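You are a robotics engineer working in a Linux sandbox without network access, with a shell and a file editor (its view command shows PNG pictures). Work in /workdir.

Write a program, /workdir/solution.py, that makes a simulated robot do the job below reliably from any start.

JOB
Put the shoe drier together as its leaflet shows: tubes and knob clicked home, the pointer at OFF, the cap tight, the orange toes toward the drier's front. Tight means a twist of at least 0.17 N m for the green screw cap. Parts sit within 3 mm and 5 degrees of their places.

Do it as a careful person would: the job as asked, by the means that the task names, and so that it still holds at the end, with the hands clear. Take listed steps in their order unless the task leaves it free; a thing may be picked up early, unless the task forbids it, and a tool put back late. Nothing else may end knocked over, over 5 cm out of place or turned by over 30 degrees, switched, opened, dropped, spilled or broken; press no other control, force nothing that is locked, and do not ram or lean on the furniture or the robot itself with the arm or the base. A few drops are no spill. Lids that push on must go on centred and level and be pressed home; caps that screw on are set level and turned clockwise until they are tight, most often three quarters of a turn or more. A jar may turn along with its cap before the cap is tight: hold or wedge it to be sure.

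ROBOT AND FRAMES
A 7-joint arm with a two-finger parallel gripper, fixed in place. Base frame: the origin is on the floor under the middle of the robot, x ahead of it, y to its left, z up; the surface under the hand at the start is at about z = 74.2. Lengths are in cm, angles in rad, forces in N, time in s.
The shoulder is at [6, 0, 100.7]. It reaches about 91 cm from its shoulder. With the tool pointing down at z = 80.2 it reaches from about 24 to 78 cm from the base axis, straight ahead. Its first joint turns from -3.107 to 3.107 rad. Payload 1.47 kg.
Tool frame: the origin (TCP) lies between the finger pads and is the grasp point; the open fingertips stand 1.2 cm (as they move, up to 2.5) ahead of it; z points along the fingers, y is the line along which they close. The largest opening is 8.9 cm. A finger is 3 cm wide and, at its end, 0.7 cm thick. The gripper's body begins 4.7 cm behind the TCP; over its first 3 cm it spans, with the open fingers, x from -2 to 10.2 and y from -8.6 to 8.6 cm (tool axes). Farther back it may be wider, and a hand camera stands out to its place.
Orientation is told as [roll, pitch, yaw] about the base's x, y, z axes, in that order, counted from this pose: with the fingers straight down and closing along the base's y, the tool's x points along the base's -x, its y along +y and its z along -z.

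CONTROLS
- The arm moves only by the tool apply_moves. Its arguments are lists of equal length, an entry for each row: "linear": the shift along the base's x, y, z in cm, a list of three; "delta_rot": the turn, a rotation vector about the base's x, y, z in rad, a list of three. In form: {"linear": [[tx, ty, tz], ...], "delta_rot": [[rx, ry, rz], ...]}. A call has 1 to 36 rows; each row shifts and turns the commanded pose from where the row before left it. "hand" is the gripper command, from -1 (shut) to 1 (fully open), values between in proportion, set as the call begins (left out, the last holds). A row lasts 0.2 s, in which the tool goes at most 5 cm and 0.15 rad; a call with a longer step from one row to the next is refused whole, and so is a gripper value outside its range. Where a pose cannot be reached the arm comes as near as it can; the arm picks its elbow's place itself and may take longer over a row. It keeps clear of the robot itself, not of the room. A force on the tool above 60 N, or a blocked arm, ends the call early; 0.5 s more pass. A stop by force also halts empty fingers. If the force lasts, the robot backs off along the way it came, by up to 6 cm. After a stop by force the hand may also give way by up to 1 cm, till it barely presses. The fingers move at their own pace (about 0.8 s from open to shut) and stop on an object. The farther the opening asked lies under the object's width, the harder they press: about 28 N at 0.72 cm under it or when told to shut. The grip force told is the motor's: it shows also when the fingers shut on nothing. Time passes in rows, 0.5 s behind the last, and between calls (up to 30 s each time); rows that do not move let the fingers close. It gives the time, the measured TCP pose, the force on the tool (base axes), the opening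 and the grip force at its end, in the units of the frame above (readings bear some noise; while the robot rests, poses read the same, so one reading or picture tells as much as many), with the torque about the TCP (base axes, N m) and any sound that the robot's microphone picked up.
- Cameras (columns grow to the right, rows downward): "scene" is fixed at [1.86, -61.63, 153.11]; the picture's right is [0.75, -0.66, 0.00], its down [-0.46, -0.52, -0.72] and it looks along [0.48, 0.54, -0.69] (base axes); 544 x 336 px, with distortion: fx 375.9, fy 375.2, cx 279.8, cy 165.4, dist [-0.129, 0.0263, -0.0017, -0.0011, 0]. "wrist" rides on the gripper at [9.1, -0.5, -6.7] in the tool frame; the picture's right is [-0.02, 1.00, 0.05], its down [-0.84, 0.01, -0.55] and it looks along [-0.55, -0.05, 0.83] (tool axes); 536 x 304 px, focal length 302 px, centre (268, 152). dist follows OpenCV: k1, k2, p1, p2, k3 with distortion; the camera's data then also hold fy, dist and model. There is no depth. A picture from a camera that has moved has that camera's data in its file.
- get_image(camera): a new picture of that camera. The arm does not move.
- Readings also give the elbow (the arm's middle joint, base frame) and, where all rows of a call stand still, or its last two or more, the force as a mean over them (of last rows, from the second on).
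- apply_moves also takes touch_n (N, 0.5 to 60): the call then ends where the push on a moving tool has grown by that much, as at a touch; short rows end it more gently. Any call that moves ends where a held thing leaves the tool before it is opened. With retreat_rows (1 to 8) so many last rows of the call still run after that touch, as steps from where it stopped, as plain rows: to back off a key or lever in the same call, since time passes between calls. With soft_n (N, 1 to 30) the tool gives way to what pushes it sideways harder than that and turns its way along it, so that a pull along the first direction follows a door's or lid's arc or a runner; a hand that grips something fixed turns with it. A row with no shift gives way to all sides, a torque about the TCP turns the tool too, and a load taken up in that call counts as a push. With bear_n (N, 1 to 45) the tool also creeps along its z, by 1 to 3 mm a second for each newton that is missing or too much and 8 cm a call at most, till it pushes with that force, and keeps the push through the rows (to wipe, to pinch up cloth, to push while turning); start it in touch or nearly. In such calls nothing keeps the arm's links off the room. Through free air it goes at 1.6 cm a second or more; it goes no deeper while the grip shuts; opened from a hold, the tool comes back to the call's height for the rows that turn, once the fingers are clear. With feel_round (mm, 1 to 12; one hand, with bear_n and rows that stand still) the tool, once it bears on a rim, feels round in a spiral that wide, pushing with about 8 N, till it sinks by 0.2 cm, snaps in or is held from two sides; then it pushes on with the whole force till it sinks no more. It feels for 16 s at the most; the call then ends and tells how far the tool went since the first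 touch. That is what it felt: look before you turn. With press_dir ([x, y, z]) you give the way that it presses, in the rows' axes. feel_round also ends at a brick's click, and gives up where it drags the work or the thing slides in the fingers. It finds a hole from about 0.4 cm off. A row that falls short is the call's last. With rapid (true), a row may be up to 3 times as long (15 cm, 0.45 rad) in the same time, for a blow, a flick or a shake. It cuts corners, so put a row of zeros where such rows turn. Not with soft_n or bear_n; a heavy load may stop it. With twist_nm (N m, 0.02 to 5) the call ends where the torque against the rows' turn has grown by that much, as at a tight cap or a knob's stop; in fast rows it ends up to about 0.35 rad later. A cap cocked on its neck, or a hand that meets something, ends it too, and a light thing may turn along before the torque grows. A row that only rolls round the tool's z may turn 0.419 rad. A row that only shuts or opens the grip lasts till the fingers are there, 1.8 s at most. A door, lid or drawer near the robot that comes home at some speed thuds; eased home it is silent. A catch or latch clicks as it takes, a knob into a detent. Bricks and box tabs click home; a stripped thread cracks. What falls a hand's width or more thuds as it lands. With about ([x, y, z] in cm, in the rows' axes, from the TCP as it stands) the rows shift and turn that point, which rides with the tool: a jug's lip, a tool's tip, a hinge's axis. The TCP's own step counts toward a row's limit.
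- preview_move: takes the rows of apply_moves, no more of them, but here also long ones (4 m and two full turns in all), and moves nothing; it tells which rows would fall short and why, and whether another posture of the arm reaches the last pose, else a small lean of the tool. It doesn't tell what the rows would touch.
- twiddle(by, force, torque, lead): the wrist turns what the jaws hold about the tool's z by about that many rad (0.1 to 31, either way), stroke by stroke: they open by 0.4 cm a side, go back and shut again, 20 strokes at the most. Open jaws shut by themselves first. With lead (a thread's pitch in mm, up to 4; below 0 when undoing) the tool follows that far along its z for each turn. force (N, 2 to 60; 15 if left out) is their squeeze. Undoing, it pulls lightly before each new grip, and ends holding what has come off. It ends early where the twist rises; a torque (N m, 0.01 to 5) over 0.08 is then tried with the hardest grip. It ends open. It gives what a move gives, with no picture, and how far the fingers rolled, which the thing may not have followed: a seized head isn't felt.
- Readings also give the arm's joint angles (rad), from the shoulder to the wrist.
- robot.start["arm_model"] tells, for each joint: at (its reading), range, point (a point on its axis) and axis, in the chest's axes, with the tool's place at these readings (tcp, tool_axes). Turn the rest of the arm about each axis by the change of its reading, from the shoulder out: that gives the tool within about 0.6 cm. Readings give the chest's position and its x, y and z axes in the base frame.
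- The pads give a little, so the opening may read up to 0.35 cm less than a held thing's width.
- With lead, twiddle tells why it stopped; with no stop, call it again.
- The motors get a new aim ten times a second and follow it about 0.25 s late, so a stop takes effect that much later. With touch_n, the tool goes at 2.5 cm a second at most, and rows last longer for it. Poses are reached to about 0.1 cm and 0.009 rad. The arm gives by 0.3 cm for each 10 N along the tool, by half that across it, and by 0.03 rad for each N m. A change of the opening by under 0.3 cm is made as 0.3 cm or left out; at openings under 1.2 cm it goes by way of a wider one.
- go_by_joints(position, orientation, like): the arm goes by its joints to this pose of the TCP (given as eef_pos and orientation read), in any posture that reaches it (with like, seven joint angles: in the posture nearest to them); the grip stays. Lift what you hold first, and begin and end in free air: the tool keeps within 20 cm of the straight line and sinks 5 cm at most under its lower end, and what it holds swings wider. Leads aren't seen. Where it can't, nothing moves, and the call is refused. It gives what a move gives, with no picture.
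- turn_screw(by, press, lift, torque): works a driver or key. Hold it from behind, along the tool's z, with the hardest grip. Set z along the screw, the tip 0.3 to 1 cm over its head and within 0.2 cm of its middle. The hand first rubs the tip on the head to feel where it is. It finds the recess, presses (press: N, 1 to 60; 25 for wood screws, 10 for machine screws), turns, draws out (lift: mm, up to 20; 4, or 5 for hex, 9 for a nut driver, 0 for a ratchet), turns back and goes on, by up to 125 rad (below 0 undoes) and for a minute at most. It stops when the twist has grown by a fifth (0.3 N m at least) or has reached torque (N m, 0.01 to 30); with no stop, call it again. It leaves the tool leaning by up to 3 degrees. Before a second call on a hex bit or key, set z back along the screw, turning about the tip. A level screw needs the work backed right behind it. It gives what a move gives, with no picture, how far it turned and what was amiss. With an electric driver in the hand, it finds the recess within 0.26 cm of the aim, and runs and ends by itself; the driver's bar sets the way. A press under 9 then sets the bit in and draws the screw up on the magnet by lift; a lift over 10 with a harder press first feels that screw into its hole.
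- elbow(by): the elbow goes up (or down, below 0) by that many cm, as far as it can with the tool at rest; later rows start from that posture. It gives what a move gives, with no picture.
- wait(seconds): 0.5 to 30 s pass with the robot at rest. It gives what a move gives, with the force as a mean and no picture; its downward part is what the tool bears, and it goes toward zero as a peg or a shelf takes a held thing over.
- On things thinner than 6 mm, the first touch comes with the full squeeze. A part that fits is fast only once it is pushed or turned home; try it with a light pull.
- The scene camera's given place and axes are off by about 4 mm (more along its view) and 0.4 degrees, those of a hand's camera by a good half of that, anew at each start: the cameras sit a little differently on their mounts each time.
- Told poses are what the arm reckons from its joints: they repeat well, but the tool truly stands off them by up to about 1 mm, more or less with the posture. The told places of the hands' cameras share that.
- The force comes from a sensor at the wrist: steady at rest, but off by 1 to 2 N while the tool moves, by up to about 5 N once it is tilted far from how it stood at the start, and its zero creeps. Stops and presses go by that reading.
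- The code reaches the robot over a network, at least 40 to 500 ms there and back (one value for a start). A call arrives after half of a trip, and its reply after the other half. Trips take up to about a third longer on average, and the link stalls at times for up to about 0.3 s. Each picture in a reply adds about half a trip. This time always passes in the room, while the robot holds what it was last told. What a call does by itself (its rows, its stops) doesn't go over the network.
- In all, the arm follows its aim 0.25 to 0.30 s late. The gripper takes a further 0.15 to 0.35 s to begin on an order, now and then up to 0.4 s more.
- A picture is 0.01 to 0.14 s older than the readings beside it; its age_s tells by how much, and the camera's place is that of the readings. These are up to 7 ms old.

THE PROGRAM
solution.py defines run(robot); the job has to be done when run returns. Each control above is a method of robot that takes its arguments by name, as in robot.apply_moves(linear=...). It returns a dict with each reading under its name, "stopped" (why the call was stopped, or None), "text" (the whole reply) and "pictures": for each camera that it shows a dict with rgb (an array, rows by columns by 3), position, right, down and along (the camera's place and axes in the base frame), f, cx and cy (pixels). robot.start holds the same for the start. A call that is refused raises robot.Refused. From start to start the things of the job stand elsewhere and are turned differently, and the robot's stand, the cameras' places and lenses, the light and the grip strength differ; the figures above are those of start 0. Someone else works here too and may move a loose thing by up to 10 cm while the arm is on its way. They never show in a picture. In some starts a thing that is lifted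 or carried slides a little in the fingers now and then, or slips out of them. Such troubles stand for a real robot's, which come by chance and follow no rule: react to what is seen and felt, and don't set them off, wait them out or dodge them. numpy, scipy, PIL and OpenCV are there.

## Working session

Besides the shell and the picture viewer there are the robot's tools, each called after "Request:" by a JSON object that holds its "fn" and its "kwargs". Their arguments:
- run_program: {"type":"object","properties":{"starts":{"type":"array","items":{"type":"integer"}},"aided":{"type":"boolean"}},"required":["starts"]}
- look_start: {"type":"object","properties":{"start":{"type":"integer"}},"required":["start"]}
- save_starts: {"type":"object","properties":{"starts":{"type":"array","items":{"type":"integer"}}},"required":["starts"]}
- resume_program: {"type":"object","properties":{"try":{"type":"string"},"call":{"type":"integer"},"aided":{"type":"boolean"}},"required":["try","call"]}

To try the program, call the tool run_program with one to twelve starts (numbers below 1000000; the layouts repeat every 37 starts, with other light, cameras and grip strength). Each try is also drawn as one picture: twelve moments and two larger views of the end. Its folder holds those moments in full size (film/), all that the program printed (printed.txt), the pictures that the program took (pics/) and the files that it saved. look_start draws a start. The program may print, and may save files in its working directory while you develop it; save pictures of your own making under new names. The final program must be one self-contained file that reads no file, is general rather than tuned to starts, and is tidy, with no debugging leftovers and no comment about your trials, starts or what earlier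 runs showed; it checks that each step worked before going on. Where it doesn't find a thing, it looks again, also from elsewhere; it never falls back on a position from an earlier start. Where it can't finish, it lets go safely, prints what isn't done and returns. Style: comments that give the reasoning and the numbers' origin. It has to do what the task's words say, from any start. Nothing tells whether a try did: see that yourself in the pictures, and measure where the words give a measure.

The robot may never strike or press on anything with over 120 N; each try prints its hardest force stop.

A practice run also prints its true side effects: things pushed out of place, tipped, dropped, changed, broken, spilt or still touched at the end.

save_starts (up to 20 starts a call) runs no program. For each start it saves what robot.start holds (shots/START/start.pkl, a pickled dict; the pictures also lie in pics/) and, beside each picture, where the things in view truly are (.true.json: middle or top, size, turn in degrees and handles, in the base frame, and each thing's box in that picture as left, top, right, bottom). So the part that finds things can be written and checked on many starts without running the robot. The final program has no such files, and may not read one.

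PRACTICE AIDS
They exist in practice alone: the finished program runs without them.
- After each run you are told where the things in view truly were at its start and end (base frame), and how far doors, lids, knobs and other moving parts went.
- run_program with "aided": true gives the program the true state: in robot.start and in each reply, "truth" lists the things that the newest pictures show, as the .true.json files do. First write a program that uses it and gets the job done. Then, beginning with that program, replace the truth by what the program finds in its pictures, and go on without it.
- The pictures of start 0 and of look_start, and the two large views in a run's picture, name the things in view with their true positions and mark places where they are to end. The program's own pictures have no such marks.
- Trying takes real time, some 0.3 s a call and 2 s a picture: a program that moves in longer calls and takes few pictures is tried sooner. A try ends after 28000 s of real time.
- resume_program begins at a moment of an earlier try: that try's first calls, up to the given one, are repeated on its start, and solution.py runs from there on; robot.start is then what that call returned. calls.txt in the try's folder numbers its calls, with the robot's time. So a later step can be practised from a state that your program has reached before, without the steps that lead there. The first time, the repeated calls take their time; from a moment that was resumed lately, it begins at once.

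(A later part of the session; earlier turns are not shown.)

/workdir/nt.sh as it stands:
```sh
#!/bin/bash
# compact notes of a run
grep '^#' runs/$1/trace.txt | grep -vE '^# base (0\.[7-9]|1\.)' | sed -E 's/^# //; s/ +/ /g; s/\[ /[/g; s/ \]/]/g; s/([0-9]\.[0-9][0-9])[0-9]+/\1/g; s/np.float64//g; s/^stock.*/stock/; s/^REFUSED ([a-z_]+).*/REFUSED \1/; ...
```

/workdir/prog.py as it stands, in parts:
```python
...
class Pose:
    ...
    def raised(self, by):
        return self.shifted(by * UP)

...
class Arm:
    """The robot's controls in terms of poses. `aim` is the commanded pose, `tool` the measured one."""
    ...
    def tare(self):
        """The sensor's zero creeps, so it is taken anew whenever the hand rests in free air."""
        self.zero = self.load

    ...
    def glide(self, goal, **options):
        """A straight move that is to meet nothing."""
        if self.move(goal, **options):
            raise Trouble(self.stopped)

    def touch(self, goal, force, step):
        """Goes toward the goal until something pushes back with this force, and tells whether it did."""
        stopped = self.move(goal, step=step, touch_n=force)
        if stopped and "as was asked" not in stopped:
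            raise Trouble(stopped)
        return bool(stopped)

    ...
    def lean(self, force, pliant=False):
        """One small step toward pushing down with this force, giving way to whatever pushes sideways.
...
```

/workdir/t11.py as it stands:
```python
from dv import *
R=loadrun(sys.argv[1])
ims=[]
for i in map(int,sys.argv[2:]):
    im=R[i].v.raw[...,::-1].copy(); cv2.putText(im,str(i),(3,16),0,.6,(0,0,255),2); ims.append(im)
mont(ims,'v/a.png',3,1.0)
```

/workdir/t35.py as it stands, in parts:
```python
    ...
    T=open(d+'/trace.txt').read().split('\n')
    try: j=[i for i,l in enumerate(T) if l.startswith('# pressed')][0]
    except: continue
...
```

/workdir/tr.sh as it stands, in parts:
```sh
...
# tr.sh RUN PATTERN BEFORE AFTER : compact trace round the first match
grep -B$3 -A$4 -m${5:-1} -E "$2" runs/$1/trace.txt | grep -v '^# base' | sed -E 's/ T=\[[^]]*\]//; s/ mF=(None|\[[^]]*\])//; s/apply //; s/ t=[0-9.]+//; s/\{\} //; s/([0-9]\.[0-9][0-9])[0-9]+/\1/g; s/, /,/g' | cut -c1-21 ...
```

Request:
{"fn": "run_program", "kwargs": {"starts": [128,131,135,136,137,138,139,140,141,142,143,144]}}

```text
start 128: the program ran to its end; ended at 822 s after 500 calls; force stops 0; side effects: none; picture: runs/022_start128/film.png
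truly, at the start (base frame, cm): shoe drier base middle [41.0, 42.3, 78.1], turned -56.0 degrees; orange shoe nozzle middle [0.7, 65.7, 78.8], turned -137.0 degrees; blue glove nozzle middle [30.7, 72.0, 78.6], turned 104.0 degrees; orange shoe nozzle middle [33.4, 25.0, 78.8], turned 67.0 degrees; blue glove nozzle middle [62.1, 36.6, 78.6], turned -49.0 degrees; air filter middle [45.5, 12.3, 78.4], turned 130.0 degrees; cedar scent block middle [2.9, 43.8, 76.3], turned -66.0 degrees; long air tube middle [18.6, 68.4, 82.6], turned 139.0 degrees; short air tube middle [26.7, 61.5, 80.0], turned 139.0 degrees; long air tube middle [59.9, 24.3, 82.6], turned 130.0 degrees; short air tube middle [66.7, 16.1, 80.0], turned 127.0 degrees; green screw cap middle [12.1, 46.5, 77.9], turned -47.0 degrees; black timer knob middle [50.1, 3.5, 77.4], turned 100.0 degrees; packing insert middle [55.8, 14.0, 75.4], turned -50.0 degrees
truly, at the end (base frame, cm): shoe drier base middle [41.0, 42.3, 78.1], turned -56.0 degrees; orange shoe nozzle middle [46.7, 39.0, 95.8], turned -56.0 degrees; blue glove nozzle middle [43.7, 32.5, 90.3], turned -57.0 degrees; orange shoe nozzle middle [40.1, 48.9, 95.8], turned -56.0 degrees; blue glove nozzle middle [32.9, 48.7, 90.3], turned 124.0 degrees; air filter middle [44.5, 44.7, 79.7], turned 124.0 degrees; long air tube middle [47.8, 39.7, 85.6], turned -56.0 degrees; short air tube middle [43.7, 32.4, 82.9], turned 124.0 degrees; long air tube middle [41.2, 49.6, 85.6], turned -56.0 degrees; short air tube middle [32.9, 48.6, 82.9], turned -56.0 degrees; green screw cap middle [36.5, 43.0, 82.2], turned 44.0 degrees; black timer knob middle [39.9, 37.9, 81.7], turned -57.0 degrees
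truly, parts that move: card box left lid wing turns from 90 (shut) to 0 (open) degrees: 0 at the start, 0 to 0 on the way, 0 at the end; card box left back ear turns from 90 (shut) to 0 (open) degrees: 0 at the start, 0 to 0 on the way, 0 at the end; card box lid turns from 90 (shut) to 0 (open) degrees: 0 at the start, 0 to 0 on the way, 0 at the end; card box lid flap turns from 90 (shut) to 0 (open) degrees: 0 at the start, 0 to 0 on the way, 0 at the end
cap: it is no longer where it was seen
The shoe drier is put together.

start 131: the program ran to its end; ended at 753 s after 500 calls; force stops 0; side effects: none; picture: runs/022_start131/film.png
truly, at the start (base frame, cm): shoe drier base middle [41.9, 34.9, 76.7], turned -44.0 degrees; orange shoe nozzle middle [18.0, 74.0, 77.3], turned -105.0 degrees; blue glove nozzle middle [50.6, 44.7, 77.1], turned 140.0 degrees; orange shoe nozzle middle [25.5, 36.2, 77.3], turned 175.0 degrees; blue glove nozzle middle [42.6, -1.6, 77.1], turned 27.0 degrees; air filter middle [9.8, 51.0, 77.0], turned 123.0 degrees; cedar scent block middle [35.7, 59.7, 75.0], turned 125.0 degrees; long air tube middle [62.8, 14.1, 80.7], turned 124.0 degrees; short air tube middle [23.9, 60.1, 78.3], turned -58.0 degrees; long air tube middle [57.5, 21.9, 80.7], turned -55.0 degrees; short air tube middle [29.0, 52.1, 78.3], turned 123.0 degrees; green screw cap middle [46.8, 6.7, 76.5], turned -141.0 degrees; black timer knob middle [13.9, 44.7, 76.1], turned -124.0 degrees; packing insert middle [53.0, 13.1, 74.3], turned -56.0 degrees; oven cleaner can middle [81.0, 23.5, 84.1], turned -167.0 degrees
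truly, at the end (base frame, cm): shoe drier base middle [41.8, 34.8, 76.7], turned -44.0 degrees; orange shoe nozzle middle [47.4, 33.1, 92.5], turned -44.0 degrees; blue glove nozzle middle [46.1, 26.8, 87.5], turned 136.0 degrees; orange shoe nozzle middle [39.8, 40.4, 92.5], turned -44.0 degrees; blue glove nozzle middle [33.6, 38.8, 87.5], turned 136.0 degrees; air filter middle [44.4, 37.6, 78.2], turned -44.0 degrees; long air tube middle [48.2, 33.9, 83.4], turned 136.0 degrees; short air tube middle [33.6, 38.9, 81.0], turned -44.0 degrees; long air tube middle [40.6, 41.3, 83.4], turned -44.0 degrees; short air tube middle [46.1, 26.7, 81.0], turned -44.0 degrees; green screw cap middle [37.7, 34.6, 80.4], turned 168.0 degrees; black timer knob middle [41.7, 30.7, 79.9], turned -45.0 degrees
truly, parts that move: card box left lid wing turns from 90 (shut) to 0 (open) degrees: 0 at the start, 0 to 0 on the way, 0 at the end; card box left back ear turns from 90 (shut) to 0 (open) degrees: 0 at the start, 0 to 0 on the way, 0 at the end; card box lid turns from 90 (shut) to 0 (open) degrees: 0 at the start, 0 to 0 on the way, 0 at the end; card box lid flap turns from 90 (shut) to 0 (open) degrees: 0 at the start, 0 to 0 on the way, 0 at the end
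The shoe drier is put together.

start 135: the program ran to its end; ended at 773 s after 472 calls; force stops 0; side effects: none; picture: runs/022_start135/film.png
truly, at the start (base frame, cm): shoe drier base middle [39.9, 43.0, 78.1], turned -24.0 degrees; orange shoe nozzle middle [18.0, 34.9, 78.8], turned -166.0 degrees; blue glove nozzle middle [17.5, 58.0, 79.4], turned 156.0 degrees; orange shoe nozzle middle [69.1, 40.4, 78.8], turned -118.0 degrees; blue glove nozzle middle [77.6, 47.6, 78.6], turned -66.0 degrees; air filter middle [46.6, 15.9, 78.4], turned -39.0 degrees; cedar scent block middle [10.1, 39.2, 76.3], turned 167.0 degrees; long air tube middle [11.5, 70.6, 82.5], turned 156.0 degrees; short air tube middle [21.1, 66.4, 79.9], turned 156.0 degrees; long air tube middle [66.3, 23.8, 82.5], turned -39.0 degrees; short air tube middle [58.2, 30.3, 79.9], turned -39.0 degrees; green screw cap middle [12.3, 47.1, 77.9], turned -146.0 degrees; black timer knob middle [52.4, 8.4, 77.4], turned -29.0 degrees; packing insert middle [56.2, 19.5, 75.4], turned -39.0 degrees
truly, at the end (base frame, cm): shoe drier base middle [39.8, 42.9, 78.1], turned -24.0 degrees; orange shoe nozzle middle [35.7, 47.9, 95.6], turned -24.0 degrees; blue glove nozzle middle [29.8, 44.0, 90.1], turned 156.0 degrees; orange shoe nozzle middle [46.3, 43.2, 95.6], turned -23.0 degrees; blue glove nozzle middle [47.4, 36.1, 90.1], turned 156.0 degrees; air filter middle [41.5, 46.7, 79.7], turned -24.0 degrees; long air tube middle [46.9, 44.4, 85.5], turned 156.0 degrees; short air tube middle [47.3, 36.1, 82.9], turned 156.0 degrees; long air tube middle [36.2, 49.1, 85.5], turned -24.0 degrees; short air tube middle [29.8, 43.9, 82.9], turned -24.0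 degrees; green screw cap middle [35.7, 41.1, 82.1], turned 19.0 degrees; black timer knob middle [41.2, 38.6, 81.6], turned -23.0 degrees
truly, parts that move: card box left lid wing turns from 90 (shut) to 0 (open) degrees: 0 at the start, 0 to 0 on the way, 0 at the end; card box left back ear turns from 90 (shut) to 0 (open) degrees: 0 at the start, 0 to 0 on the way, 0 at the end; card box lid flap turns from 90 (shut) to 0 (open) degrees: 0 at the start, 0 to 0 on the way, 0 at the end; card box right lid wing turns from 90 (shut) to 0 (open) degrees: 0 at the start, 0 to 0 on the way, 0 at the end; card box lid turns from 90 (shut) to 0 (open) degrees: 0 at the start, 0 to 0 on the way, 0 at the end
The shoe drier is put together.

start 136: the program ran to its end; ended at 766 s after 451 calls; force stops 0; side effects: none; picture: runs/022_start136/film.png
truly, at the start (base frame, cm): shoe drier base middle [45.3, 40.4, 77.5], turned 151.0 degrees; orange shoe nozzle middle [19.3, 66.2, 79.1], turned -70.0 degrees; blue glove nozzle middle [22.8, 41.5, 77.9], turned 134.0 degrees; orange shoe nozzle middle [26.1, 28.3, 78.2], turned -180.0 degrees; blue glove nozzle middle [30.7, 17.2, 77.9], turned -62.0 degrees; air filter middle [47.5, 18.1, 77.8], turned 106.0 degrees; cedar scent block middle [2.6, 51.1, 75.6], turned -15.0 degrees; long air tube middle [29.2, 69.8, 82.0], turned 110.0 degrees; short air tube middle [32.8, 59.8, 79.3], turned 110.0 degrees; long air tube middle [68.5, 13.1, 82.0], turned -74.0 degrees; short air tube middle [65.6, 23.4, 79.3], turned -74.0 degrees; green screw cap middle [12.5, 54.2, 77.3], turned 3.0 degrees; black timer knob middle [49.6, 6.0, 76.8], turned 125.0 degrees; air freshener can middle [-6.4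, 69.4, 84.5], turned -85.0 degrees; packing insert middle [21.8, 61.5, 74.8], turned -70.0 degrees
truly, at the end (base frame, cm): shoe drier base middle [45.3, 40.4, 77.5], turned 151.0 degrees; orange shoe nozzle middle [49.0, 35.0, 95.3], turned 151.0 degrees; blue glove nozzle middle [55.4, 38.5, 89.7], turned -28.0 degrees; orange shoe nozzle middle [38.6, 40.7, 95.3], turned 151.0 degrees; blue glove nozzle middle [38.3, 47.9, 89.7], turned -29.0 degrees; air filter middle [43.2, 36.7, 79.1], turned -28.0 degrees; long air tube middle [38.0, 39.5, 85.0], turned 151.0 degrees; short air tube middle [55.4, 38.5, 82.3], turned 152.0 degrees; long air tube middle [48.5, 33.8, 85.0], turned 151.0 degrees; short air tube middle [38.2, 47.9, 82.3], turned -29.0 degrees; green screw cap middle [49.6, 41.9, 81.6], turned 91.0 degrees; black timer knob middle [44.2, 44.9, 81.1], turned 138.0 degrees
truly, parts that move: card box lid flap turns from 90 (shut) to 0 (open) degrees: 0 at the start, 0 to 0 on the way, 0 at the end; card box left lid wing turns from 90 (shut) to 0 (open) degrees: 0 at the start, 0 to 0 on the way, 0 at the end; card box left back ear turns from 90 (shut) to 0 (open) degrees: 0 at the start, 0 to 0 on the way, 0 at the end
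Not done: the pointer at OFF

start 137: the program ran to its end; ended at 681 s after 433 calls; force stops 0; side effects: none; picture: runs/022_start137/film.png
truly, at the start (base frame, cm): shoe drier base middle [52.2, 8.1, 78.2], turned -75.0 degrees; orange shoe nozzle middle [31.8, 2.8, 78.9], turned 60.0 degrees; blue glove nozzle middle [39.6, 2.2, 78.7], turned -169.0 degrees; orange shoe nozzle middle [66.5, -15.3, 78.9], turned -173.0 degrees; blue glove nozzle middle [75.9, -21.4, 78.7], turned 107.0 degrees; air filter middle [36.5, 38.3, 78.5], turned 96.0 degrees; cedar scent block middle [65.3, 15.3, 76.3], turned -146.0 degrees; long air tube middle [53.0, -30.3, 82.7], turned -87.0 degrees; short air tube middle [56.3, 29.8, 80.0], turned -82.0 degrees; long air tube middle [55.1, 40.3, 82.7], turned 96.0 degrees; short air tube middle [52.4, -19.7, 80.0], turned 92.0 degrees; green screw cap middle [35.2, -30.0, 78.0], turned -32.0 degrees; black timer knob middle [36.3, 28.9, 77.5], turned -83.0 degrees; packing insert middle [43.0, -25.6, 75.5], turned -87.0 degrees
truly, at the end (base frame, cm): shoe drier base middle [52.1, 8.1, 78.2], turned -75.0 degrees; orange shoe nozzle middle [56.5, 3.1, 95.9], turned -75.0 degrees; blue glove nozzle middle [46.5, 16.7, 90.4], turned -75.0 degrees; orange shoe nozzle middle [53.4, 14.7, 95.9], turned -75.0 degrees; blue glove nozzle middle [51.6, -2.1, 90.4], turned 105.0 degrees; air filter middle [56.2, 9.2, 79.8], turned -75.0 degrees; long air tube middle [54.7, 15.0, 85.7], turned 105.0 degrees; short air tube middle [51.6, -2.1, 83.0], turned -75.0 degrees; long air tube middle [57.8, 3.5, 85.7], turned -75.0 degrees; short air tube middle [46.5, 16.7, 83.0], turned 105.0 degrees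; green screw cap middle [48.1, 10.2, 82.3], turned 163.0 degrees; black timer knob middle [49.7, 4.3, 81.8], turned -76.0 degrees
truly, parts that move: card box left lid wing turns from 90 (shut) to 0 (open) degrees: 0 at the start, 0 to 0 on the way, 0 at the end; card box lid flap turns from 90 (shut) to 0 (open) degrees: 0 at the start, 0 to 0 on the way, 0 at the end; card box lid turns from 90 (shut) to 0 (open) degrees: 0 at the start, 0 to 0 on the way, 0 at the end; card box right lid wing turns from 90 (shut) to 0 (open) degrees: 0 at the start, 0 to 0 on the way, 0 at the end
The shoe drier is put together.

start 138: the program ran to its end; ended at 774 s after 498 calls; force stops 0; side effects: none; picture: runs/022_start138/film.png
truly, at the start (base frame, cm): shoe drier base middle [43.9, -47.7, 77.5], turned -43.0 degrees; orange shoe nozzle middle [71.9, -3.1, 78.2], turned -34.0 degrees; blue glove nozzle middle [30.7, -38.0, 77.9], turned 135.0 degrees; orange shoe nozzle middle [47.2, -74.5, 78.2], turned -142.0 degrees; blue glove nozzle middle [35.4, -25.5, 77.9], turned 109.0 degrees; air filter middle [16.5, -45.8, 77.8], turned 55.0 degrees; cedar scent block middle [52.2, -8.6, 75.7], turned -153.0 degrees; long air tube middle [25.4, -64.0, 81.7], turned 53.0 degrees; short air tube middle [72.5, -26.9, 79.2], turned 62.0 degrees; long air tube middle [31.0, -55.8, 81.7], turned 55.0 degrees; short air tube middle [67.8, -35.6, 79.2], turned 64.0 degrees; green screw cap middle [51.4, -29.7, 77.3], turned -29.0 degrees; black timer knob middle [8.2, -54.2, 76.8], turned -179.0 degrees; laundry detergent middle [-2.3, -76.8, 88.3], turned 62.0 degrees; packing insert middle [20.7, -54.7, 74.9], turned -125.0 degrees
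truly, at the end (base frame, cm): shoe drier base middle [43.9, -47.7, 77.5], turned -43.0 degrees; orange shoe nozzle middle [41.7, -41.9, 94.1], turned -43.0 degrees; blue glove nozzle middle [48.5, -56.2, 88.9], turned 137.0 degrees; orange shoe nozzle middle [49.8, -49.6, 94.1], turned -43.0 degrees; blue glove nozzle middle [35.1, -43.6, 88.9], turned -44.0 degrees; air filter middle [46.6, -44.8, 79.0], turned 137.0 degrees; long air tube middle [42.6, -41.0, 84.5], turned 136.0 degrees; short air tube middle [35.2, -43.6, 82.0], turned -43.0 degrees; long air tube middle [50.7, -48.6, 84.5], turned 136.0 degrees; short air tube middle [48.5, -56.2, 82.0], turned -43.0 degrees; black timer knob middle [43.8, -52.0, 80.8], turned -44.0 degrees
truly, parts that move: card box left lid wing turns from 90 (shut) to 0 (open) degrees: 0 at the start, 0 to 0 on the way, 0 at the end; card box lid flap turns from 90 (shut) to 0 (open) degrees: 0 at the start, 0 to 0 on the way, 0 at the end
The shoe drier is put together.

start 139: the program ran to its end; ended at 819 s after 486 calls; force stops 0; side effects: none; picture: runs/022_start139/film.png
truly, at the start (base frame, cm): shoe drier base middle [45.7, 36.7, 78.0], turned -46.0 degrees; orange shoe nozzle middle [11.3, 68.4, 78.7], turned 96.0 degrees; blue glove nozzle middle [30.3, 30.8, 78.4], turned -7.0 degrees; orange shoe nozzle middle [36.0, 22.9, 78.7], turned 30.0 degrees; blue glove nozzle middle [51.3, -3.1, 78.4], turned -2.0 degrees; air filter middle [54.4, 8.9, 78.3], turned 142.0 degrees; cedar scent block middle [16.7, 38.9, 76.1], turned -139.0 degrees; long air tube middle [28.4, 66.6, 82.5], turned 142.0 degrees; short air tube middle [66.2, 23.9, 79.8], turned 142.0 degrees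; long air tube middle [36.7, 59.7, 82.5], turned 140.0 degrees; short air tube middle [74.6, 17.2, 79.8], turned 142.0 degrees; green screw cap middle [25.5, 46.0, 77.8], turned -74.0 degrees; black timer knob middle [62.0, 3.3, 77.2], turned 76.0 degrees; packing insert middle [26.2, 55.6, 75.2], turned -40.0 degrees
truly, at the end (base frame, cm): shoe drier base middle [45.7, 36.7, 78.0], turned -46.0 degrees; orange shoe nozzle middle [52.1, 34.5, 96.0], turned -46.0 degrees; blue glove nozzle middle [36.5, 41.6, 90.3], turned 134.0 degrees; orange shoe nozzle middle [43.6, 43.2, 96.0], turned -46.0 degrees; blue glove nozzle middle [50.3, 27.4, 90.3], turned -46.0 degrees; air filter middle [48.8, 39.8, 79.6], turned 134.0 degrees; long air tube middle [53.0, 35.4, 85.6], turned -46.0 degrees; short air tube middle [36.5, 41.6, 82.9], turned -46.0 degrees; long air tube middle [44.6, 44.1, 85.6], turned 134.0 degrees; short air tube middle [50.3, 27.4, 82.9], turned -46.0 degrees; green screw cap middle [41.1, 36.6, 82.1], turned 179.0 degrees; black timer knob middle [45.4, 32.1, 81.6], turned -47.0 degrees
truly, parts that move: card box lid flap turns from 90 (shut) to 0 (open) degrees: 0 at the start, 0 to 0 on the way, 0 at the end; card box left lid wing turns from 90 (shut) to 0 (open) degrees: 0 at the start, 0 to 0 on the way, 0 at the end; card box left back ear turns from 90 (shut) to 0 (open) degrees: 0 at the start, 0 to 0 on the way, 0 at the end
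knob: it is no longer where it was seen
The shoe drier is put together.

start 140: the program ran to its end; ended at 763 s after 473 calls; force stops 0; side effects: none; picture: runs/022_start140/film.png
truly, at the start (base frame, cm): shoe drier base middle [37.0, 44.5, 78.0], turned 176.0 degrees; orange shoe nozzle middle [5.9, 58.1, 79.6], turned -34.0 degrees; blue glove nozzle middle [26.2, 31.6, 78.5], turned -101.0 degrees; orange shoe nozzle middle [36.9, 9.0, 78.7], turned 178.0 degrees; blue glove nozzle middle [30.7, 27.2, 78.5], turned 23.0 degrees; air filter middle [41.4, 20.7, 78.3], turned 124.0 degrees; cedar scent block middle [7.1, 77.6, 76.2], turned -50.0 degrees; long air tube middle [62.3, 22.3, 82.4], turned -56.0 degrees; short air tube middle [20.2, 60.9, 79.8], turned 146.0 degrees; long air tube middle [56.5, 30.9, 82.4], turned 126.0 degrees; short air tube middle [11.6, 66.6, 79.8], turned -34.0 degrees; green screw cap middle [10.7, 43.5, 77.9], turned 55.0 degrees; black timer knob middle [46.1, 11.5, 77.3], turned 168.0 degrees; packing insert middle [10.6, 55.9, 75.4], turned -34.0 degrees
truly, at the end (base frame, cm): shoe drier base middle [37.0, 44.5, 78.0], turned 176.0 degrees; orange shoe nozzle middle [42.5, 41.3, 95.2], turned 176.0 degrees; blue glove nozzle middle [46.6, 47.0, 89.8], turned -4.0 degrees; orange shoe nozzle middle [31.0, 42.1, 95.2], turned 176.0 degrees; blue glove nozzle middle [27.8, 48.2, 89.8], turned 177.0 degrees; air filter middle [36.7, 40.4, 79.6], turned 176.0 degrees; long air tube middle [31.0, 40.8, 85.3], turned -4.0 degrees; short air tube middle [27.7, 48.2, 82.7], turned 177.0 degrees; long air tube middle [42.5, 40.1, 85.3], turned -4.0 degrees; short air tube middle [46.6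, 47.0, 82.7], turned 176.0 degrees; green screw cap middle [40.2, 47.6, 82.0], turned 172.0 degrees; black timer knob middle [34.2, 48.0, 81.5], turned 176.0 degrees
truly, parts that move: card box lid flap turns from 90 (shut) to 0 (open) degrees: 0 at the start, 0 to 0 on the way, 0 at the end; card box lid turns from 90 (shut) to 0 (open) degrees: 0 at the start, 0 to 0 on the way, 0 at the end; card box left lid wing turns from 90 (shut) to 0 (open) degrees: 0 at the start, 0 to 0 on the way, 0 at the end; card box left back ear turns from 90 (shut) to 0 (open) degrees: 0 at the start, 0 to 0 on the way, 0 at the end
The shoe drier is put together.

start 141: the program ran to its end; ended at 845 s after 457 calls; force stops 0; side effects: none; picture: runs/022_start141/film.png
truly, at the start (base frame, cm): shoe drier base middle [53.6, 7.5, 77.1], turned -156.0 degrees; orange shoe nozzle middle [45.6, 50.7, 77.8], turned 77.0 degrees; blue glove nozzle middle [70.2, 39.0, 77.5], turned -104.0 degrees; orange shoe nozzle middle [35.2, -5.4, 77.8], turned -42.0 degrees; blue glove nozzle middle [67.4, -17.4, 77.5], turned -155.0 degrees; air filter middle [39.1, -19.8, 77.4], turned 94.0 degrees; cedar scent block middle [28.3, 38.0, 75.2], turned 112.0 degrees; long air tube middle [59.1, 28.4, 81.6], turned -94.0 degrees; short air tube middle [58.6, -29.2, 78.9], turned 95.0 degrees; long air tube middle [57.9, -18.6, 81.6], turned 94.0 degrees; short air tube middle [59.9, 39.0, 78.9], turned -95.0 degrees; green screw cap middle [38.6, 28.7, 76.9], turned 105.0 degrees; black timer knob middle [38.7, -29.5, 76.3], turned 88.0 degrees; packing insert middle [48.5, -24.5, 74.3], turned -86.0 degrees
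truly, at the end (base frame, cm): shoe drier base middle [53.6, 7.5, 77.1], turned -156.0 degrees; orange shoe nozzle middle [49.4, 2.3, 94.8], turned -155.0 degrees; blue glove nozzle middle [43.4, 6.4, 89.2], turned -156.0 degrees; orange shoe nozzle middle [60.2, 7.3, 94.8], turned -155.0 degrees; blue glove nozzle middle [61.1, 14.5, 89.2], turned 24.0 degrees; air filter middle [55.3, 3.6, 78.7], turned -155.0 degrees; long air tube middle [60.8, 6.1, 84.6], turned -155.0 degrees; short air tube middle [61.2, 14.5, 81.9], turned -156.0 degrees; long air tube middle [49.9, 1.2, 84.6], turned 25.0 degrees; short air tube middle [43.4, 6.4, 81.9], turned 24.0 degrees; green screw cap middle [55.0, 11.9, 81.2], turned -64.0 degrees; black timer knob middle [49.4, 9.3, 80.6], turned -155.0 degrees
truly, parts that move: card box left lid wing turns from 90 (shut) to 0 (open) degrees: 0 at the start, 0 to 0 on the way, 0 at the end; card box lid flap turns from 90 (shut) to 0 (open) degrees: 0 at the start, 0 to 0 on the way, 0 at the end
The shoe drier is put together.

start 142: the program ran to its end; ended at 900 s after 596 calls; force stops 0; side effects: none; picture: runs/022_start142/film.png
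truly, at the start (base frame, cm): shoe drier base middle [29.8, 55.3, 77.0], turned -40.0 degrees; orange shoe nozzle middle [-10.7, 70.8, 77.6], turned 179.0 degrees; blue glove nozzle middle [16.9, 48.0, 77.4], turned -129.0 degrees; orange shoe nozzle middle [40.6, 11.1, 77.6], turned -143.0 degrees; blue glove nozzle middle [40.0, 59.8, 77.4], turned -27.0 degrees; air filter middle [-1.8, 65.7, 77.3], turned 133.0 degrees; cedar scent block middle [30.9, 37.8, 75.3], turned 58.0 degrees; long air tube middle [55.4, 35.7, 81.0], turned 136.0 degrees; short air tube middle [10.4, 77.2, 78.6], turned -48.0 degrees; long air tube middle [16.9, 70.3, 81.0], turned -45.0 degrees; short air tube middle [48.6, 42.3, 78.6], turned 138.0 degrees; green screw cap middle [42.4, 25.7, 76.8], turned -113.0 degrees; black timer knob middle [5.0, 57.7, 76.4], turned 175.0 degrees; packing insert middle [7.3, 67.7, 74.6], turned -47.0 degrees
truly, at the end (base frame, cm): shoe drier base middle [29.7, 55.2, 77.0], turned -39.0 degrees; orange shoe nozzle middle [35.5, 53.8, 92.8], turned -39.0 degrees; blue glove nozzle middle [21.2, 58.5, 87.8], turned 140.0 degrees; orange shoe nozzle middle [27.3, 60.6, 92.8], turned -39.0 degrees; blue glove nozzle middle [34.6, 47.4, 87.8], turned -39.0 degrees; air filter middle [32.1, 58.1, 78.4], turned 141.0 degrees; long air tube middle [28.0, 61.5, 83.7], turned 141.0 degrees; short air tube middle [34.6, 47.4, 81.3], turned -40.0 degrees; long air tube middle [36.2, 54.7, 83.7], turned 141.0 degrees; short air tube middle [21.2, 58.5, 81.3], turned 140.0 degrees; green screw cap middle [25.6, 54.6, 80.6], turned 105.0 degrees; black timer knob middle [29.9, 51.1, 80.2], turned -41.0 degrees
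truly, parts that move: card box lid flap turns from 90 (shut) to 0 (open) degrees: 0 at the start, 0 to 0 on the way, 0 at the end; card box left lid wing turns from 90 (shut) to 0 (open) degrees: 0 at the start, 0 to 0 on the way, 0 at the end; card box lid turns from 90 (shut) to 0 (open) degrees: 0 at the start, 0 to 0 on the way, 0 at the end; card box left back ear turns from 90 (shut) to 0 (open) degrees: 0 at the start, 0 to 0 on the way, 0 at the end
cap: it does not go into its seat
The shoe drier is put together.

start 143: the program ran to its end; ended at 748 s after 469 calls; force stops 0; side effects: none; picture: runs/022_start143/film.png
truly, at the start (base frame, cm): shoe drier base middle [47.5, 41.3, 77.7], turned -43.0 degrees; orange shoe nozzle middle [30.8, 30.3, 78.4], turned -16.0 degrees; blue glove nozzle middle [39.1, 22.4, 78.1], turned -31.0 degrees; orange shoe nozzle middle [57.2, 21.6, 79.2], turned -47.0 degrees; blue glove nozzle middle [69.7, 5.2, 78.1], turned -111.0 degrees; air filter middle [51.2, 16.0, 78.0], turned 133.0 degrees; cedar scent block middle [23.0, 35.3, 75.8], turned 165.0 degrees; long air tube middle [31.5, 65.0, 82.1], turned 132.0 degrees; short air tube middle [24.4, 72.9, 79.5], turned 130.0 degrees; long air tube middle [64.8, 28.9, 82.1], turned 133.0 degrees; short air tube middle [72.1, 21.2, 79.5], turned 133.0 degrees; green screw cap middle [19.8, 51.0, 77.5], turned 3.0 degrees; black timer knob middle [59.4, 10.1, 77.0], turned -28.0 degrees; packing insert middle [61.4, 18.3, 74.9], turned -47.0 degrees
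truly, at the end (base frame, cm): shoe drier base middle [47.5, 41.2, 77.7], turned -43.0 degrees; orange shoe nozzle middle [53.9, 39.3, 95.3], turned -43.0 degrees; blue glove nozzle middle [38.3, 45.5, 89.8], turned 137.0 degrees; orange shoe nozzle middle [45.2, 47.4, 95.3], turned -43.0 degrees; blue glove nozzle middle [52.5, 32.3, 89.8], turned 137.0 degrees; air filter middle [50.4, 44.3, 79.3], turned 136.0 degrees; long air tube middle [54.7, 40.2, 85.1], turned -43.0 degrees; short air tube middle [52.5, 32.2, 82.5], turned -43.0 degrees; long air tube middle [46.1, 48.3, 85.1], turned -43.0 degrees; short air tube middle [38.2, 45.5, 82.5], turned -43.0 degrees; green screw cap middle [43.0, 40.8, 81.7], turned 99.0 degrees; black timer knob middle [47.5, 36.6, 81.2], turned -42.0 degrees
truly, parts that move: card box left lid wing turns from 90 (shut) to 0 (open) degrees: 0 at the start, 0 to 0 on the way, 0 at the end; card box left back ear turns from 90 (shut) to 0 (open) degrees: 0 at the start, 0 to 0 on the way, 0 at the end; card box lid flap turns from 90 (shut) to 0 (open) degrees: 0 at the start, 0 to 0 on the way, 0 at the end
The shoe drier is put together.

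start 144: the program ran to its end; ended at 736 s after 431 calls; force stops 0; side effects: none; picture: runs/022_start144/film.png
truly, at the start (base frame, cm): shoe drier base middle [52.4, -10.4, 76.4], turned -43.0 degrees; orange shoe nozzle middle [73.2, 22.4, 77.1], turned -175.0 degrees; blue glove nozzle middle [32.3, -2.3, 76.8], turned -114.0 degrees; orange shoe nozzle middle [60.4, -28.0, 77.1], turned -117.0 degrees; blue glove nozzle middle [67.0, -39.2, 76.8], turned -16.0 degrees; air filter middle [32.5, -31.4, 76.7], turned 95.0 degrees; cedar scent block middle [67.3, 21.5, 74.8], turned -19.0 degrees; long air tube middle [49.7, -39.3, 80.4], turned 95.0 degrees; short air tube middle [48.9, -30.0, 78.0], turned -85.0 degrees; long air tube middle [57.9, 18.1, 80.4], turned -82.0 degrees; short air tube middle [56.4, 27.3, 78.0], turned 98.0 degrees; green screw cap middle [41.6, 16.7, 76.3], turned -62.0 degrees; black timer knob middle [35.7, -40.0, 75.8], turned 117.0 degrees; packing insert middle [48.7, 21.4, 74.1], turned -81.0 degrees
truly, at the end (base frame, cm): shoe drier base middle [52.4, -10.5, 76.4], turned -43.0 degrees; orange shoe nozzle middle [57.9, -12.2, 91.9], turned -43.0 degrees; blue glove nozzle middle [44.3, -6.7, 87.1], turned -43.0 degrees; orange shoe nozzle middle [50.4, -5.1, 91.9], turned -43.0 degrees; blue glove nozzle middle [56.7, -18.3, 87.1], turned -43.0 degrees; air filter middle [54.9, -7.8, 77.9], turned 137.0 degrees; long air tube middle [51.1, -4.2, 83.0], turned 137.0 degrees; short air tube middle [56.7, -18.3, 80.7], turned 137.0 degrees; long air tube middle [58.7, -11.3, 83.0], turned -43.0 degrees; short air tube middle [44.3, -6.6, 80.7], turned 137.0 degrees; green screw cap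 middle [48.4, -10.8, 80.0], turned 154.0 degrees; black timer knob middle [52.3, -14.5, 79.6], turned -45.0 degrees; shoe drier leaflet middle [78.0, -9.3, 86.4], turned -99.0 degrees
truly, parts that move: card box lid flap turns from 90 (shut) to 0 (open) degrees: 0 at the start, 0 to 0 on the way, 0 at the end; card box left lid wing turns from 90 (shut) to 0 (open) degrees: 0 at the start, 0 to 0 on the way, 0 at the end; card box left back ear turns from 90 (shut) to 0 (open) degrees: 0 at the start, 0 to 0 on the way, 0 at the end; card box lid turns from 90 (shut) to 0 (open) degrees: 0 at the start, 0 to 0 on the way, 0 at the end
The shoe drier is put together.
```

```bash
cd /workdir; ./nt.sh 022_start136 | grep '^PLAN knob'; grep -A22 -B3 -m1 '^# pointer' runs/022_start136/trace.txt | grep -v '^# base' | sed -E 's/apply //; s/ t=[0-9.]+//; s/\{\} //; s/ F=\[[^]]*\] mF=\[/ F=[/; s/, /,/g; s/ j7=.* ez=[0-9.]+//' | cut -c1-170; ./nt.sh 022_start142 | grep '^PLAN cap'; for r in runs/01[89]_start* runs/022_start*; do b=$(basename $r); echo -n "${b#*start}: "; grep -E '^# (pointer|pressed)' $r/trace.txt | awk '/pointer/{printf "%.1f ",$3} /pressed/{if(!d){printf "P%s ", $0; d=1}}' | sed -E "s/# pressed//; s/ +/ /g; s/\['snap'\]//"; echo -n "| "; done
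```

```text
PLAN knob True 1.99 .00 .00|refit knob .96 [.05 -.05 .]|grip .03|touch .02|held [.99 .99] [-.02 .00] -.00|sink .05 [.02 -.00] 11|in seat 1.00 [.07 .03 .01]|pointer -1.50|grip -.03|pointer 1.48|top .09|pressed [. 1. 21.] ['snap']|pointer -13.15
# in seat 1.000 [0.071 0.033 0.014]
  110 look[36]
# pointer -1.500
  111 {'hand': -0.030833879717492962} p=[44.29,44.77,85.77] o=[0.002,0.0,-3.138] F=[0.35,-0.77,0.13] T=[0.1,0.09,-0.01] w=4.29  
  112 p=[44.29,44.77,85.77] o=[0.002,0.0,3.136] F=[0.4,-0.5,0.1] mF=None T=[0.08,0.06,0.0] w=4.29  
  113 {'touch_n': 6} p=[44.39,44.79,83.29] o=[0.002,0.0,3.136] F=[0.2,-0.7,0.2] mF=None T=[0.1,0.03,-0.01] w=4.29  
  114 {'hand': -1.0} p=[44.39,44.79,83.29] o=[0.002,0.0,3.141] F=[0.46,-0.63,-0.01] T=[0.1,0.09,0.0] w=3.28  
# grip -0.033
  115 p=[44.39,44.79,83.29] o=[0.002,0.0,-3.115] F=[0.4,-0.5,-0.1] mF=None T=[0.07,0.08,-0.01] w=3.28  
  116 {'hand': -0.030833879717492962} p=[44.39,44.79,83.29] o=[0.002,0.0,-3.115] F=[0.49,-0.51,-0.03] T=[0.12,0.08,0.0] w=4.29  
  117 p=[44.38,44.79,86.16] o=[0.0,0.0,-3.115] F=[0.5,-0.3,0.1] mF=None T=[0.06,0.08,0.0] w=4.29  
  118 look[37]
# pointer 1.480
  119 go_by p=[44.36,44.74,85.64] o=[0.0,-0.002,-2.276] F=[0.3,-0.4,-0.1] mF=None T=[0.07,0.04,0.0] w=4.29  
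  120 {'hand': -1.0} p=[44.37,44.72,85.65] o=[0.0,-0.002,-2.278] F=[0.24,-0.37,-0.12] T=[0.03,0.06,-0.01] w=0.0  
  121 {'touch_n': 3} p=[44.32,44.76,84.53] o=[0.0,-0.002,-2.278] F=[0.4,-0.7,0.5] mF=None T=[0.08,0.06,0.0] w=0.0 stopped in row 10: the force on the tool changed by as m
# top 0.096
  122 p=[44.25,44.71,84.5] o=[0.0,0.0,-2.278] F=[0.16,-0.68,3.3] T=[0.02,0.05,0.0] w=0.0  
  123 p=[44.27,44.75,84.52] o=[0.0,0.003,-2.278] F=[0.12,-0.65,8.16] T=[0.05,0.04,0.0] w=0.0  
  124 p=[44.28,44.74,84.51] o=[0.0,0.005,-2.276] F=[-0.28,-0.28,10.32] T=[0.04,0.08,0.0] w=0.0  
  125 p=[44.29,44.75,84.51] o=[0.0,0.009,-2.278] F=[-0.36,-1.3,14.1] T=[0.0,0.11,0.0] w=0.0  
  126 p=[44.29,44.76,84.5] o=[0.0,0.012,-2.277] F=[0.05,-0.94,16.18] T=[0.0,0.05,0.01] w=0.0  
  127 p=[44.27,44.74,84.48] o=[0.0,0.019,-2.278] F=[0.32,-0.65,19.64] T=[0.03,0.02,0.0] w=0.0  
  128 p=[44.29,44.7,84.4] o=[0.0,0.017,-2.278] F=[0.66,0.14,21.23] T=[0.02,0.11,0.0] w=0.0  ['heard: snap']
PLAN cap True .07 .00 .00|refit cap .86 [-.12 -.01 .]|grip .01|touch .07|held [.64 .83] [-.00 -.04] -.06|sink -.41 [.02 .06] 11|sink -.40 [-.02 -.01] 11|sink -.40 [.24 .05] 11|sink -.22 [-.23 -.03] 11|sink -.17 [-.17 -.03] 11|touch .04|held [.79 .88] [-.02 -.00] -.02|sink -.45 [.06 .03] 11|sink -.44 [-.03 .14] 11|sink -.44 [-.00 -.17] 11|sink -.45 [.33 -.01] 11|sink -.24 [-.30 .03] 11|touch .04|held [.75 .84] [-.06 -.02] -.02|sink -.48 [.04 -.01] 11|sink -.49 [.16 .17] 11|sink -.42 [-.14 -.20] 11|sink -.40 [-.18 .10] 11|sink -.44 [.18 -.10] 11|TROUBLE it does not go into its seat|in seat .36 [-.02 .03 -.02]|scores [.84 .84 .87 .84 .93 .91 .90 .87 .92]|stock
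PLAN cap True .04 .00 .00|refit cap .75 [.05 .10 .]|grip -.02|touch -.02|held [.64 .92] [-.08 .05] -.07|sink -.15 [-.06 .06] 11|sink -.06 [.01 .03] 11|in seat .97 [-.06 .01 .20]|grip -.05|grip -.00|grip -.00|grip -.00|twists [.11 .12 .12 .11 .15 .15 .15 .15 .17 .17 .15 .14 .18 .2 .18 .19 .18 .17 .19 .19 .61]|top .05
111: -0.7 P [-3. 0. 22.]  -0.5 | 112: 1.0 P [-2. -1. 31.]  0.7 | 113: -1.2 P [-1. -1. 24.]  -1.8 | 114: -0.8 P [-2. -0. 26.]  -0.6 | 115: 0.0 P [-1. -0. 25.]  0.1 | 116: 0.6 P [-2. -1. 38.]  0.3 | 117: 0.0 P [-1. -1. 34.]  -0.4 | 118: 1.5 -0.1 P [-2. -0. 23.]  0.3 | 119: -0.4 P [ 0. -0. 36.]  -0.3 | 120: -1.7 0.9 P [-2. 1. 28.]  1.8 | 121: 1.0 P [-2. -2. 37.]  1.3 | 122: 0.7 P [-3. 1. 36.]  0.2 | 123: -0.9 P [ 0. -0. 6.]  -0.9 | 124: 0.2 P [-0. -0. 26.]  0.4 | 125: -0.5 P [-2. -0. 25.]  -0.9 | 126: 0.4 P [-1. -0. 21.]  0.6 | 127: 3.8 0.7 P [-2. -1. 32.]  -0.1 | 128: | 129: -0.3 P [-2. -0. 20.]  0.1 | 130: -0.8 P [-1. -3. 28.]  -0.7 | 131: -0.2 P [-2. -2. 31.]  -0.7 | 132: 1.4 P [-2. 0. 35.]  1.2 | 133: -0.5 P [ 0. 0. 17.]  -0.3 | 134: 0.6 P [-1. -1. 21.]  -2.8 | 128: -0.8 P [-1. -1. 17.]  -0.1 | 131: -0.9 P [-2. -2. 34.]  -2.1 | 135: 1.3 P [-1. -1. 16.]  1.3 | 136: -1.5 1.5 P [ 0. 1. 21.]  -13.2 | 137: -0.8 P [-1. -0. 18.]  -0.7 | 138: -0.3 P [ 1. -0. 11.]  -0.4 | 139: -1.3 P [-1. -0. 23.]  -0.5 | 140: 0.6 P [ 1. -0. 5.]  0.6 | 141: 0.1 P [-2. -1. 26.]  0.5 | 142: -0.8 P [-1. -0. 21.]  -1.7 | 143: -0.2 P [-1. -1. 36.]  0.3 | 144: -0.9 P [-1. 1. 6.]  -1.4 | 
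```

```bash
cd /workdir && grep -A8 -m1 '^# pressed' runs/022_start136/trace.txt | cut -c1-200; cat > x3.py <<'E'


def run(robot):
    np.set_printoptions(precision=2, suppress=True, linewidth=200)
    arm = Arm(robot); arm.tare()
    def truth(tag):
        t = [x for c in ('scene', 'wrist') for x in robot.get_image(camera=c)['truth'] if 'knob' in x['name']]
        print(tag, arm.force, arm.tool.t, arm.sounds, [(x['centre'], x['yaw'], x['tilt']) for x in t][:1])
    truth('start')
    arm.touch(arm.aim.raised(-1.8), 3, step=0.15); truth('touch')
    for i in range(12):
        arm.lean(50); truth(i)
        if arm.sounds: break
    for i in range(2):
        arm.glide(arm.aim.raised(1), step=.5); truth('up')
E
cat prog.py x3.py > solution.py; python3 t11.py 022_start136 36 37 38
```

```text
# pressed [ 0.  1. 21.] ['snap']
  129 apply {} t=215.6 p=[44.32, 44.76, 87.51] o=[0.0, -0.001, -2.278] F=[0.1, -0.6, -0.5] mF=None T=[0.09, 0.02, 0.0] w=0.0 j7=0.01 ez=124.22  
  130 apply {'hand': -0.101123595505618} t=217.3 p=[44.32, 44.75, 87.52] o=[0.0, -0.001, -2.278] F=[0.4, -0.3, 0.0] mF=[0.44, -0.52, -0.02] T=[0.05, 0.07, -0.01] w=4.0 j7=0.01 ez=124.22  
  131 look[38]
# base 0.914 328 [-0.025  0.008] -0.002
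# pointer -13.157
# PLAN cap True 0.073 0.000 0.000
  132 go_by {} t=219.8 p=[12.62, 54.1, 83.39] o=[0.002, 0.0, -2.082] F=[0.5, -0.8, -0.1] mF=None T=[0.12, 0.08, 0.0] w=4.0 j7=0.405 ez=125.49  
  133 apply {'hand': 0.5073840855292475} t=221.3 p=[12.67, 54.1, 83.39] o=[0.002, 0.0, -2.084] F=[0.3, -0.5, -0.1] mF=[0.33, -0.55, -0.05] T=[0.07, 0.04, -0.01] w=6.67 j7=0.405 ez=125.51  
```

Request:
{"fn": "resume_program", "kwargs": {"try": "022_start136", "call": 120, "aided": true}}

```text
start 136: the program ran to its end; ended at 223 s after 36 calls; force stops 0; side effects: the hand isn't clear of dry knob; picture: runs/023_start136/film.png
truly, at the start (base frame, cm): shoe drier base middle [45.3, 40.4, 77.5], turned 151.0 degrees; orange shoe nozzle middle [19.3, 66.2, 79.1], turned -70.0 degrees; blue glove nozzle middle [22.8, 41.5, 77.9], turned 134.0 degrees; orange shoe nozzle middle [26.1, 28.3, 78.2], turned -180.0 degrees; blue glove nozzle middle [30.7, 17.2, 77.9], turned -62.0 degrees; air filter middle [47.5, 18.1, 77.8], turned 106.0 degrees; cedar scent block middle [2.6, 51.1, 75.6], turned -15.0 degrees; long air tube middle [29.2, 69.8, 82.0], turned 110.0 degrees; short air tube middle [32.8, 59.8, 79.3], turned 110.0 degrees; long air tube middle [68.5, 13.1, 82.0], turned -74.0 degrees; short air tube middle [65.6, 23.4, 79.3], turned -74.0 degrees; green screw cap middle [12.5, 54.2, 77.3], turned 3.0 degrees; black timer knob middle [49.6, 6.0, 76.8], turned 125.0 degrees; air freshener can middle [-6.4, 69.4, 84.5], turned -85.0 degrees; packing insert middle [21.8, 61.5, 74.8], turned -70.0 degrees
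truly, at the end (base frame, cm): shoe drier base middle [45.3, 40.4, 77.5], turned 151.0 degrees; orange shoe nozzle middle [19.3, 66.2, 79.1], turned -70.0 degrees; blue glove nozzle middle [22.8, 41.5, 77.9], turned 134.0 degrees; orange shoe nozzle middle [26.1, 28.3, 78.2], turned -180.0 degrees; blue glove nozzle middle [30.7, 17.2, 77.9], turned -62.0 degrees; air filter middle [43.2, 36.7, 79.1], turned -29.0 degrees; cedar scent block middle [49.6, 41.9, 80.5], turned -88.0 degrees; long air tube middle [29.2, 69.8, 82.0], turned 110.0 degrees; short air tube middle [32.8, 59.8, 79.3], turned 110.0 degrees; long air tube middle [68.5, 13.1, 82.0], turned -74.0 degrees; short air tube middle [65.6, 23.4, 79.3], turned -74.0 degrees; green screw cap middle [12.5, 54.2, 77.3], turned 3.0 degrees; black timer knob middle [44.2, 44.9, 81.1], turned 152.0 degrees; shoe drier leaflet middle [66.5, 62.5, 87.0], turned -49.0 degrees; packing insert middle [21.8, 61.5, 74.8], turned -70.0 degrees; packing insert middle [57.6, 15.5, 74.8], turned -74.0 degrees
truly, parts that move: card box lid flap turns from 90 (shut) to 0 (open) degrees: 0 at the start, 0 to 0 on the way, 0 at the end; card box left lid wing turns from 90 (shut) to 0 (open) degrees: 0 at the start, 0 to 0 on the way, 0 at the end; card box lid turns from 90 (shut) to 0 (open) degrees: 0 at the start, 0 to 0 on the way, 0 at the end
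start [0. 0. 0.] [44.38 44.72 85.64] [] [([44.2, 44.9, 81.2], 152.0, 0)]
touch [ 0.16 -0.03  0.62] [44.34 44.75 84.49] [] [([44.2, 44.9, 81.2], 152.0, 0)]
0 [0.57 0.23 3.77] [44.33 44.75 84.49] [] [([44.2, 44.9, 81.2], 152.0, 0)]
1 [-0.1  -0.58  6.6 ] [44.34 44.75 84.49] [] [([44.2, 44.9, 81.2], 152.0, 0)]
2 [ 0.42 -0.11  8.61] [44.32 44.74 84.49] [] [([44.2, 44.9, 81.2], 152.0, 0)]
3 [-0.42 -0.37 12.4 ] [44.34 44.73 84.48] [] [([44.2, 44.9, 81.2], 152.0, 1)]
4 [-0.17 -0.9  14.92] [44.36 44.75 84.47] [] [([44.2, 44.9, 81.2], 152.0, 1)]
5 [-0.23 -1.   18.64] [44.34 44.74 84.46] [] [([44.2, 44.9, 81.1], 152.0, 1)]
6 [-0.49 -0.45 21.08] [44.35 44.72 84.44] [] [([44.2, 44.9, 81.1], 152.0, 1)]
7 [ 0.06 -0.48 23.53] [44.31 44.7  84.39] ['snap'] [([44.2, 44.9, 81.1], 152.0, 1)]
up [4.16 4.37 9.42] [44.24 44.63 84.42] ['snap'] [([44.2, 44.9, 81.1], 152.0, 0)]
up [-0.04 -0.03  0.32] [43.84 44.13 84.46] ['snap'] [([44.2, 44.9, 81.1], 152.0, 0)]
```

View /workdir/v/a.png

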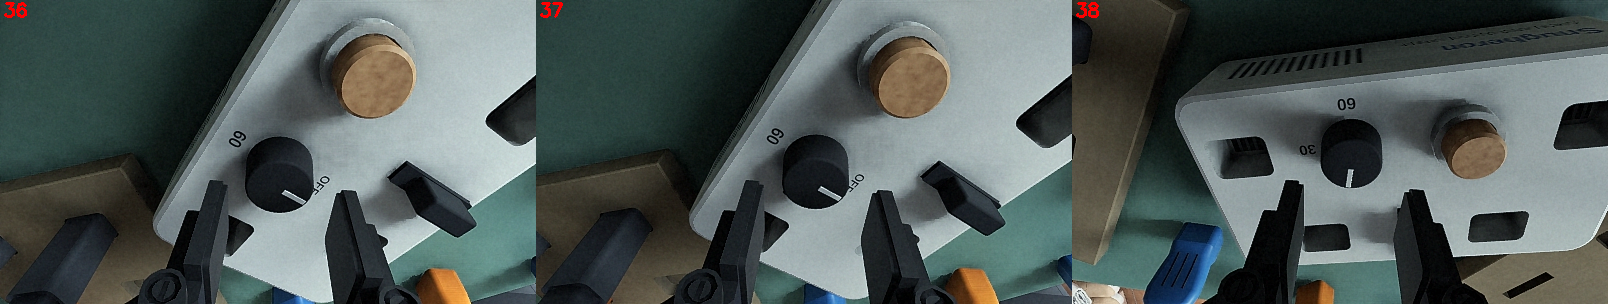

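```bash
cd /workdir && cat > solution.py <<'E'
def run(robot):
    t = [x for c in ('scene', 'wrist') for x in robot.get_image(camera=c)['truth'] if 'knob' in x['name']]
    print(robot.start['eef_pos'], robot.start['wrist_force'], [(x['centre'], x['yaw'], x['tilt']) for x in t][:1])
E
```

```text
(no output)
```

Request:
{"fn": "resume_program", "kwargs": {"try": "022_start136", "call": 127, "aided": true}}

```text
start 136: the program ran to its end; ended at 212 s after 2 calls; force stops 0; side effects: dry knob is still touched; picture: runs/024_start136/film.png
truly, at the start (base frame, cm): shoe drier base middle [45.3, 40.4, 77.5], turned 151.0 degrees; orange shoe nozzle middle [19.3, 66.2, 79.1], turned -70.0 degrees; blue glove nozzle middle [22.8, 41.5, 77.9], turned 134.0 degrees; orange shoe nozzle middle [26.1, 28.3, 78.2], turned -180.0 degrees; blue glove nozzle middle [30.7, 17.2, 77.9], turned -62.0 degrees; air filter middle [47.5, 18.1, 77.8], turned 106.0 degrees; cedar scent block middle [2.6, 51.1, 75.6], turned -15.0 degrees; long air tube middle [29.2, 69.8, 82.0], turned 110.0 degrees; short air tube middle [32.8, 59.8, 79.3], turned 110.0 degrees; long air tube middle [68.5, 13.1, 82.0], turned -74.0 degrees; short air tube middle [65.6, 23.4, 79.3], turned -74.0 degrees; green screw cap middle [12.5, 54.2, 77.3], turned 3.0 degrees; black timer knob middle [49.6, 6.0, 76.8], turned 125.0 degrees; air freshener can middle [-6.4, 69.4, 84.5], turned -85.0 degrees; packing insert middle [21.8, 61.5, 74.8], turned -70.0 degrees
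truly, at the end (base frame, cm): shoe drier base middle [45.3, 40.4, 77.5], turned 151.0 degrees; orange shoe nozzle middle [19.3, 66.2, 79.1], turned -70.0 degrees; blue glove nozzle middle [22.8, 41.5, 77.9], turned 134.0 degrees; orange shoe nozzle middle [26.1, 28.3, 78.2], turned -180.0 degrees; blue glove nozzle middle [30.7, 17.2, 77.9], turned -62.0 degrees; air filter middle [43.2, 36.7, 79.1], turned -29.0 degrees; cedar scent block middle [49.6, 41.9, 80.5], turned -88.0 degrees; long air tube middle [29.2, 69.8, 82.0], turned 110.0 degrees; short air tube middle [32.8, 59.8, 79.3], turned 110.0 degrees; long air tube middle [68.5, 13.1, 82.0], turned -74.0 degrees; short air tube middle [65.6, 23.4, 79.3], turned -74.0 degrees; green screw cap middle [12.5, 54.2, 77.3], turned 3.0 degrees; black timer knob middle [44.2, 44.9, 81.1], turned 137.0 degrees; shoe drier leaflet middle [66.5, 62.5, 87.0], turned -49.0 degrees; packing insert middle [21.8, 61.5, 74.8], turned -70.0 degrees; packing insert middle [57.6, 15.5, 74.8], turned -74.0 degrees
[44.31, 44.73, 84.46] [0.4, -0.4, 19.9] [([44.2, 44.9, 81.1], 137.0, 1)]
```

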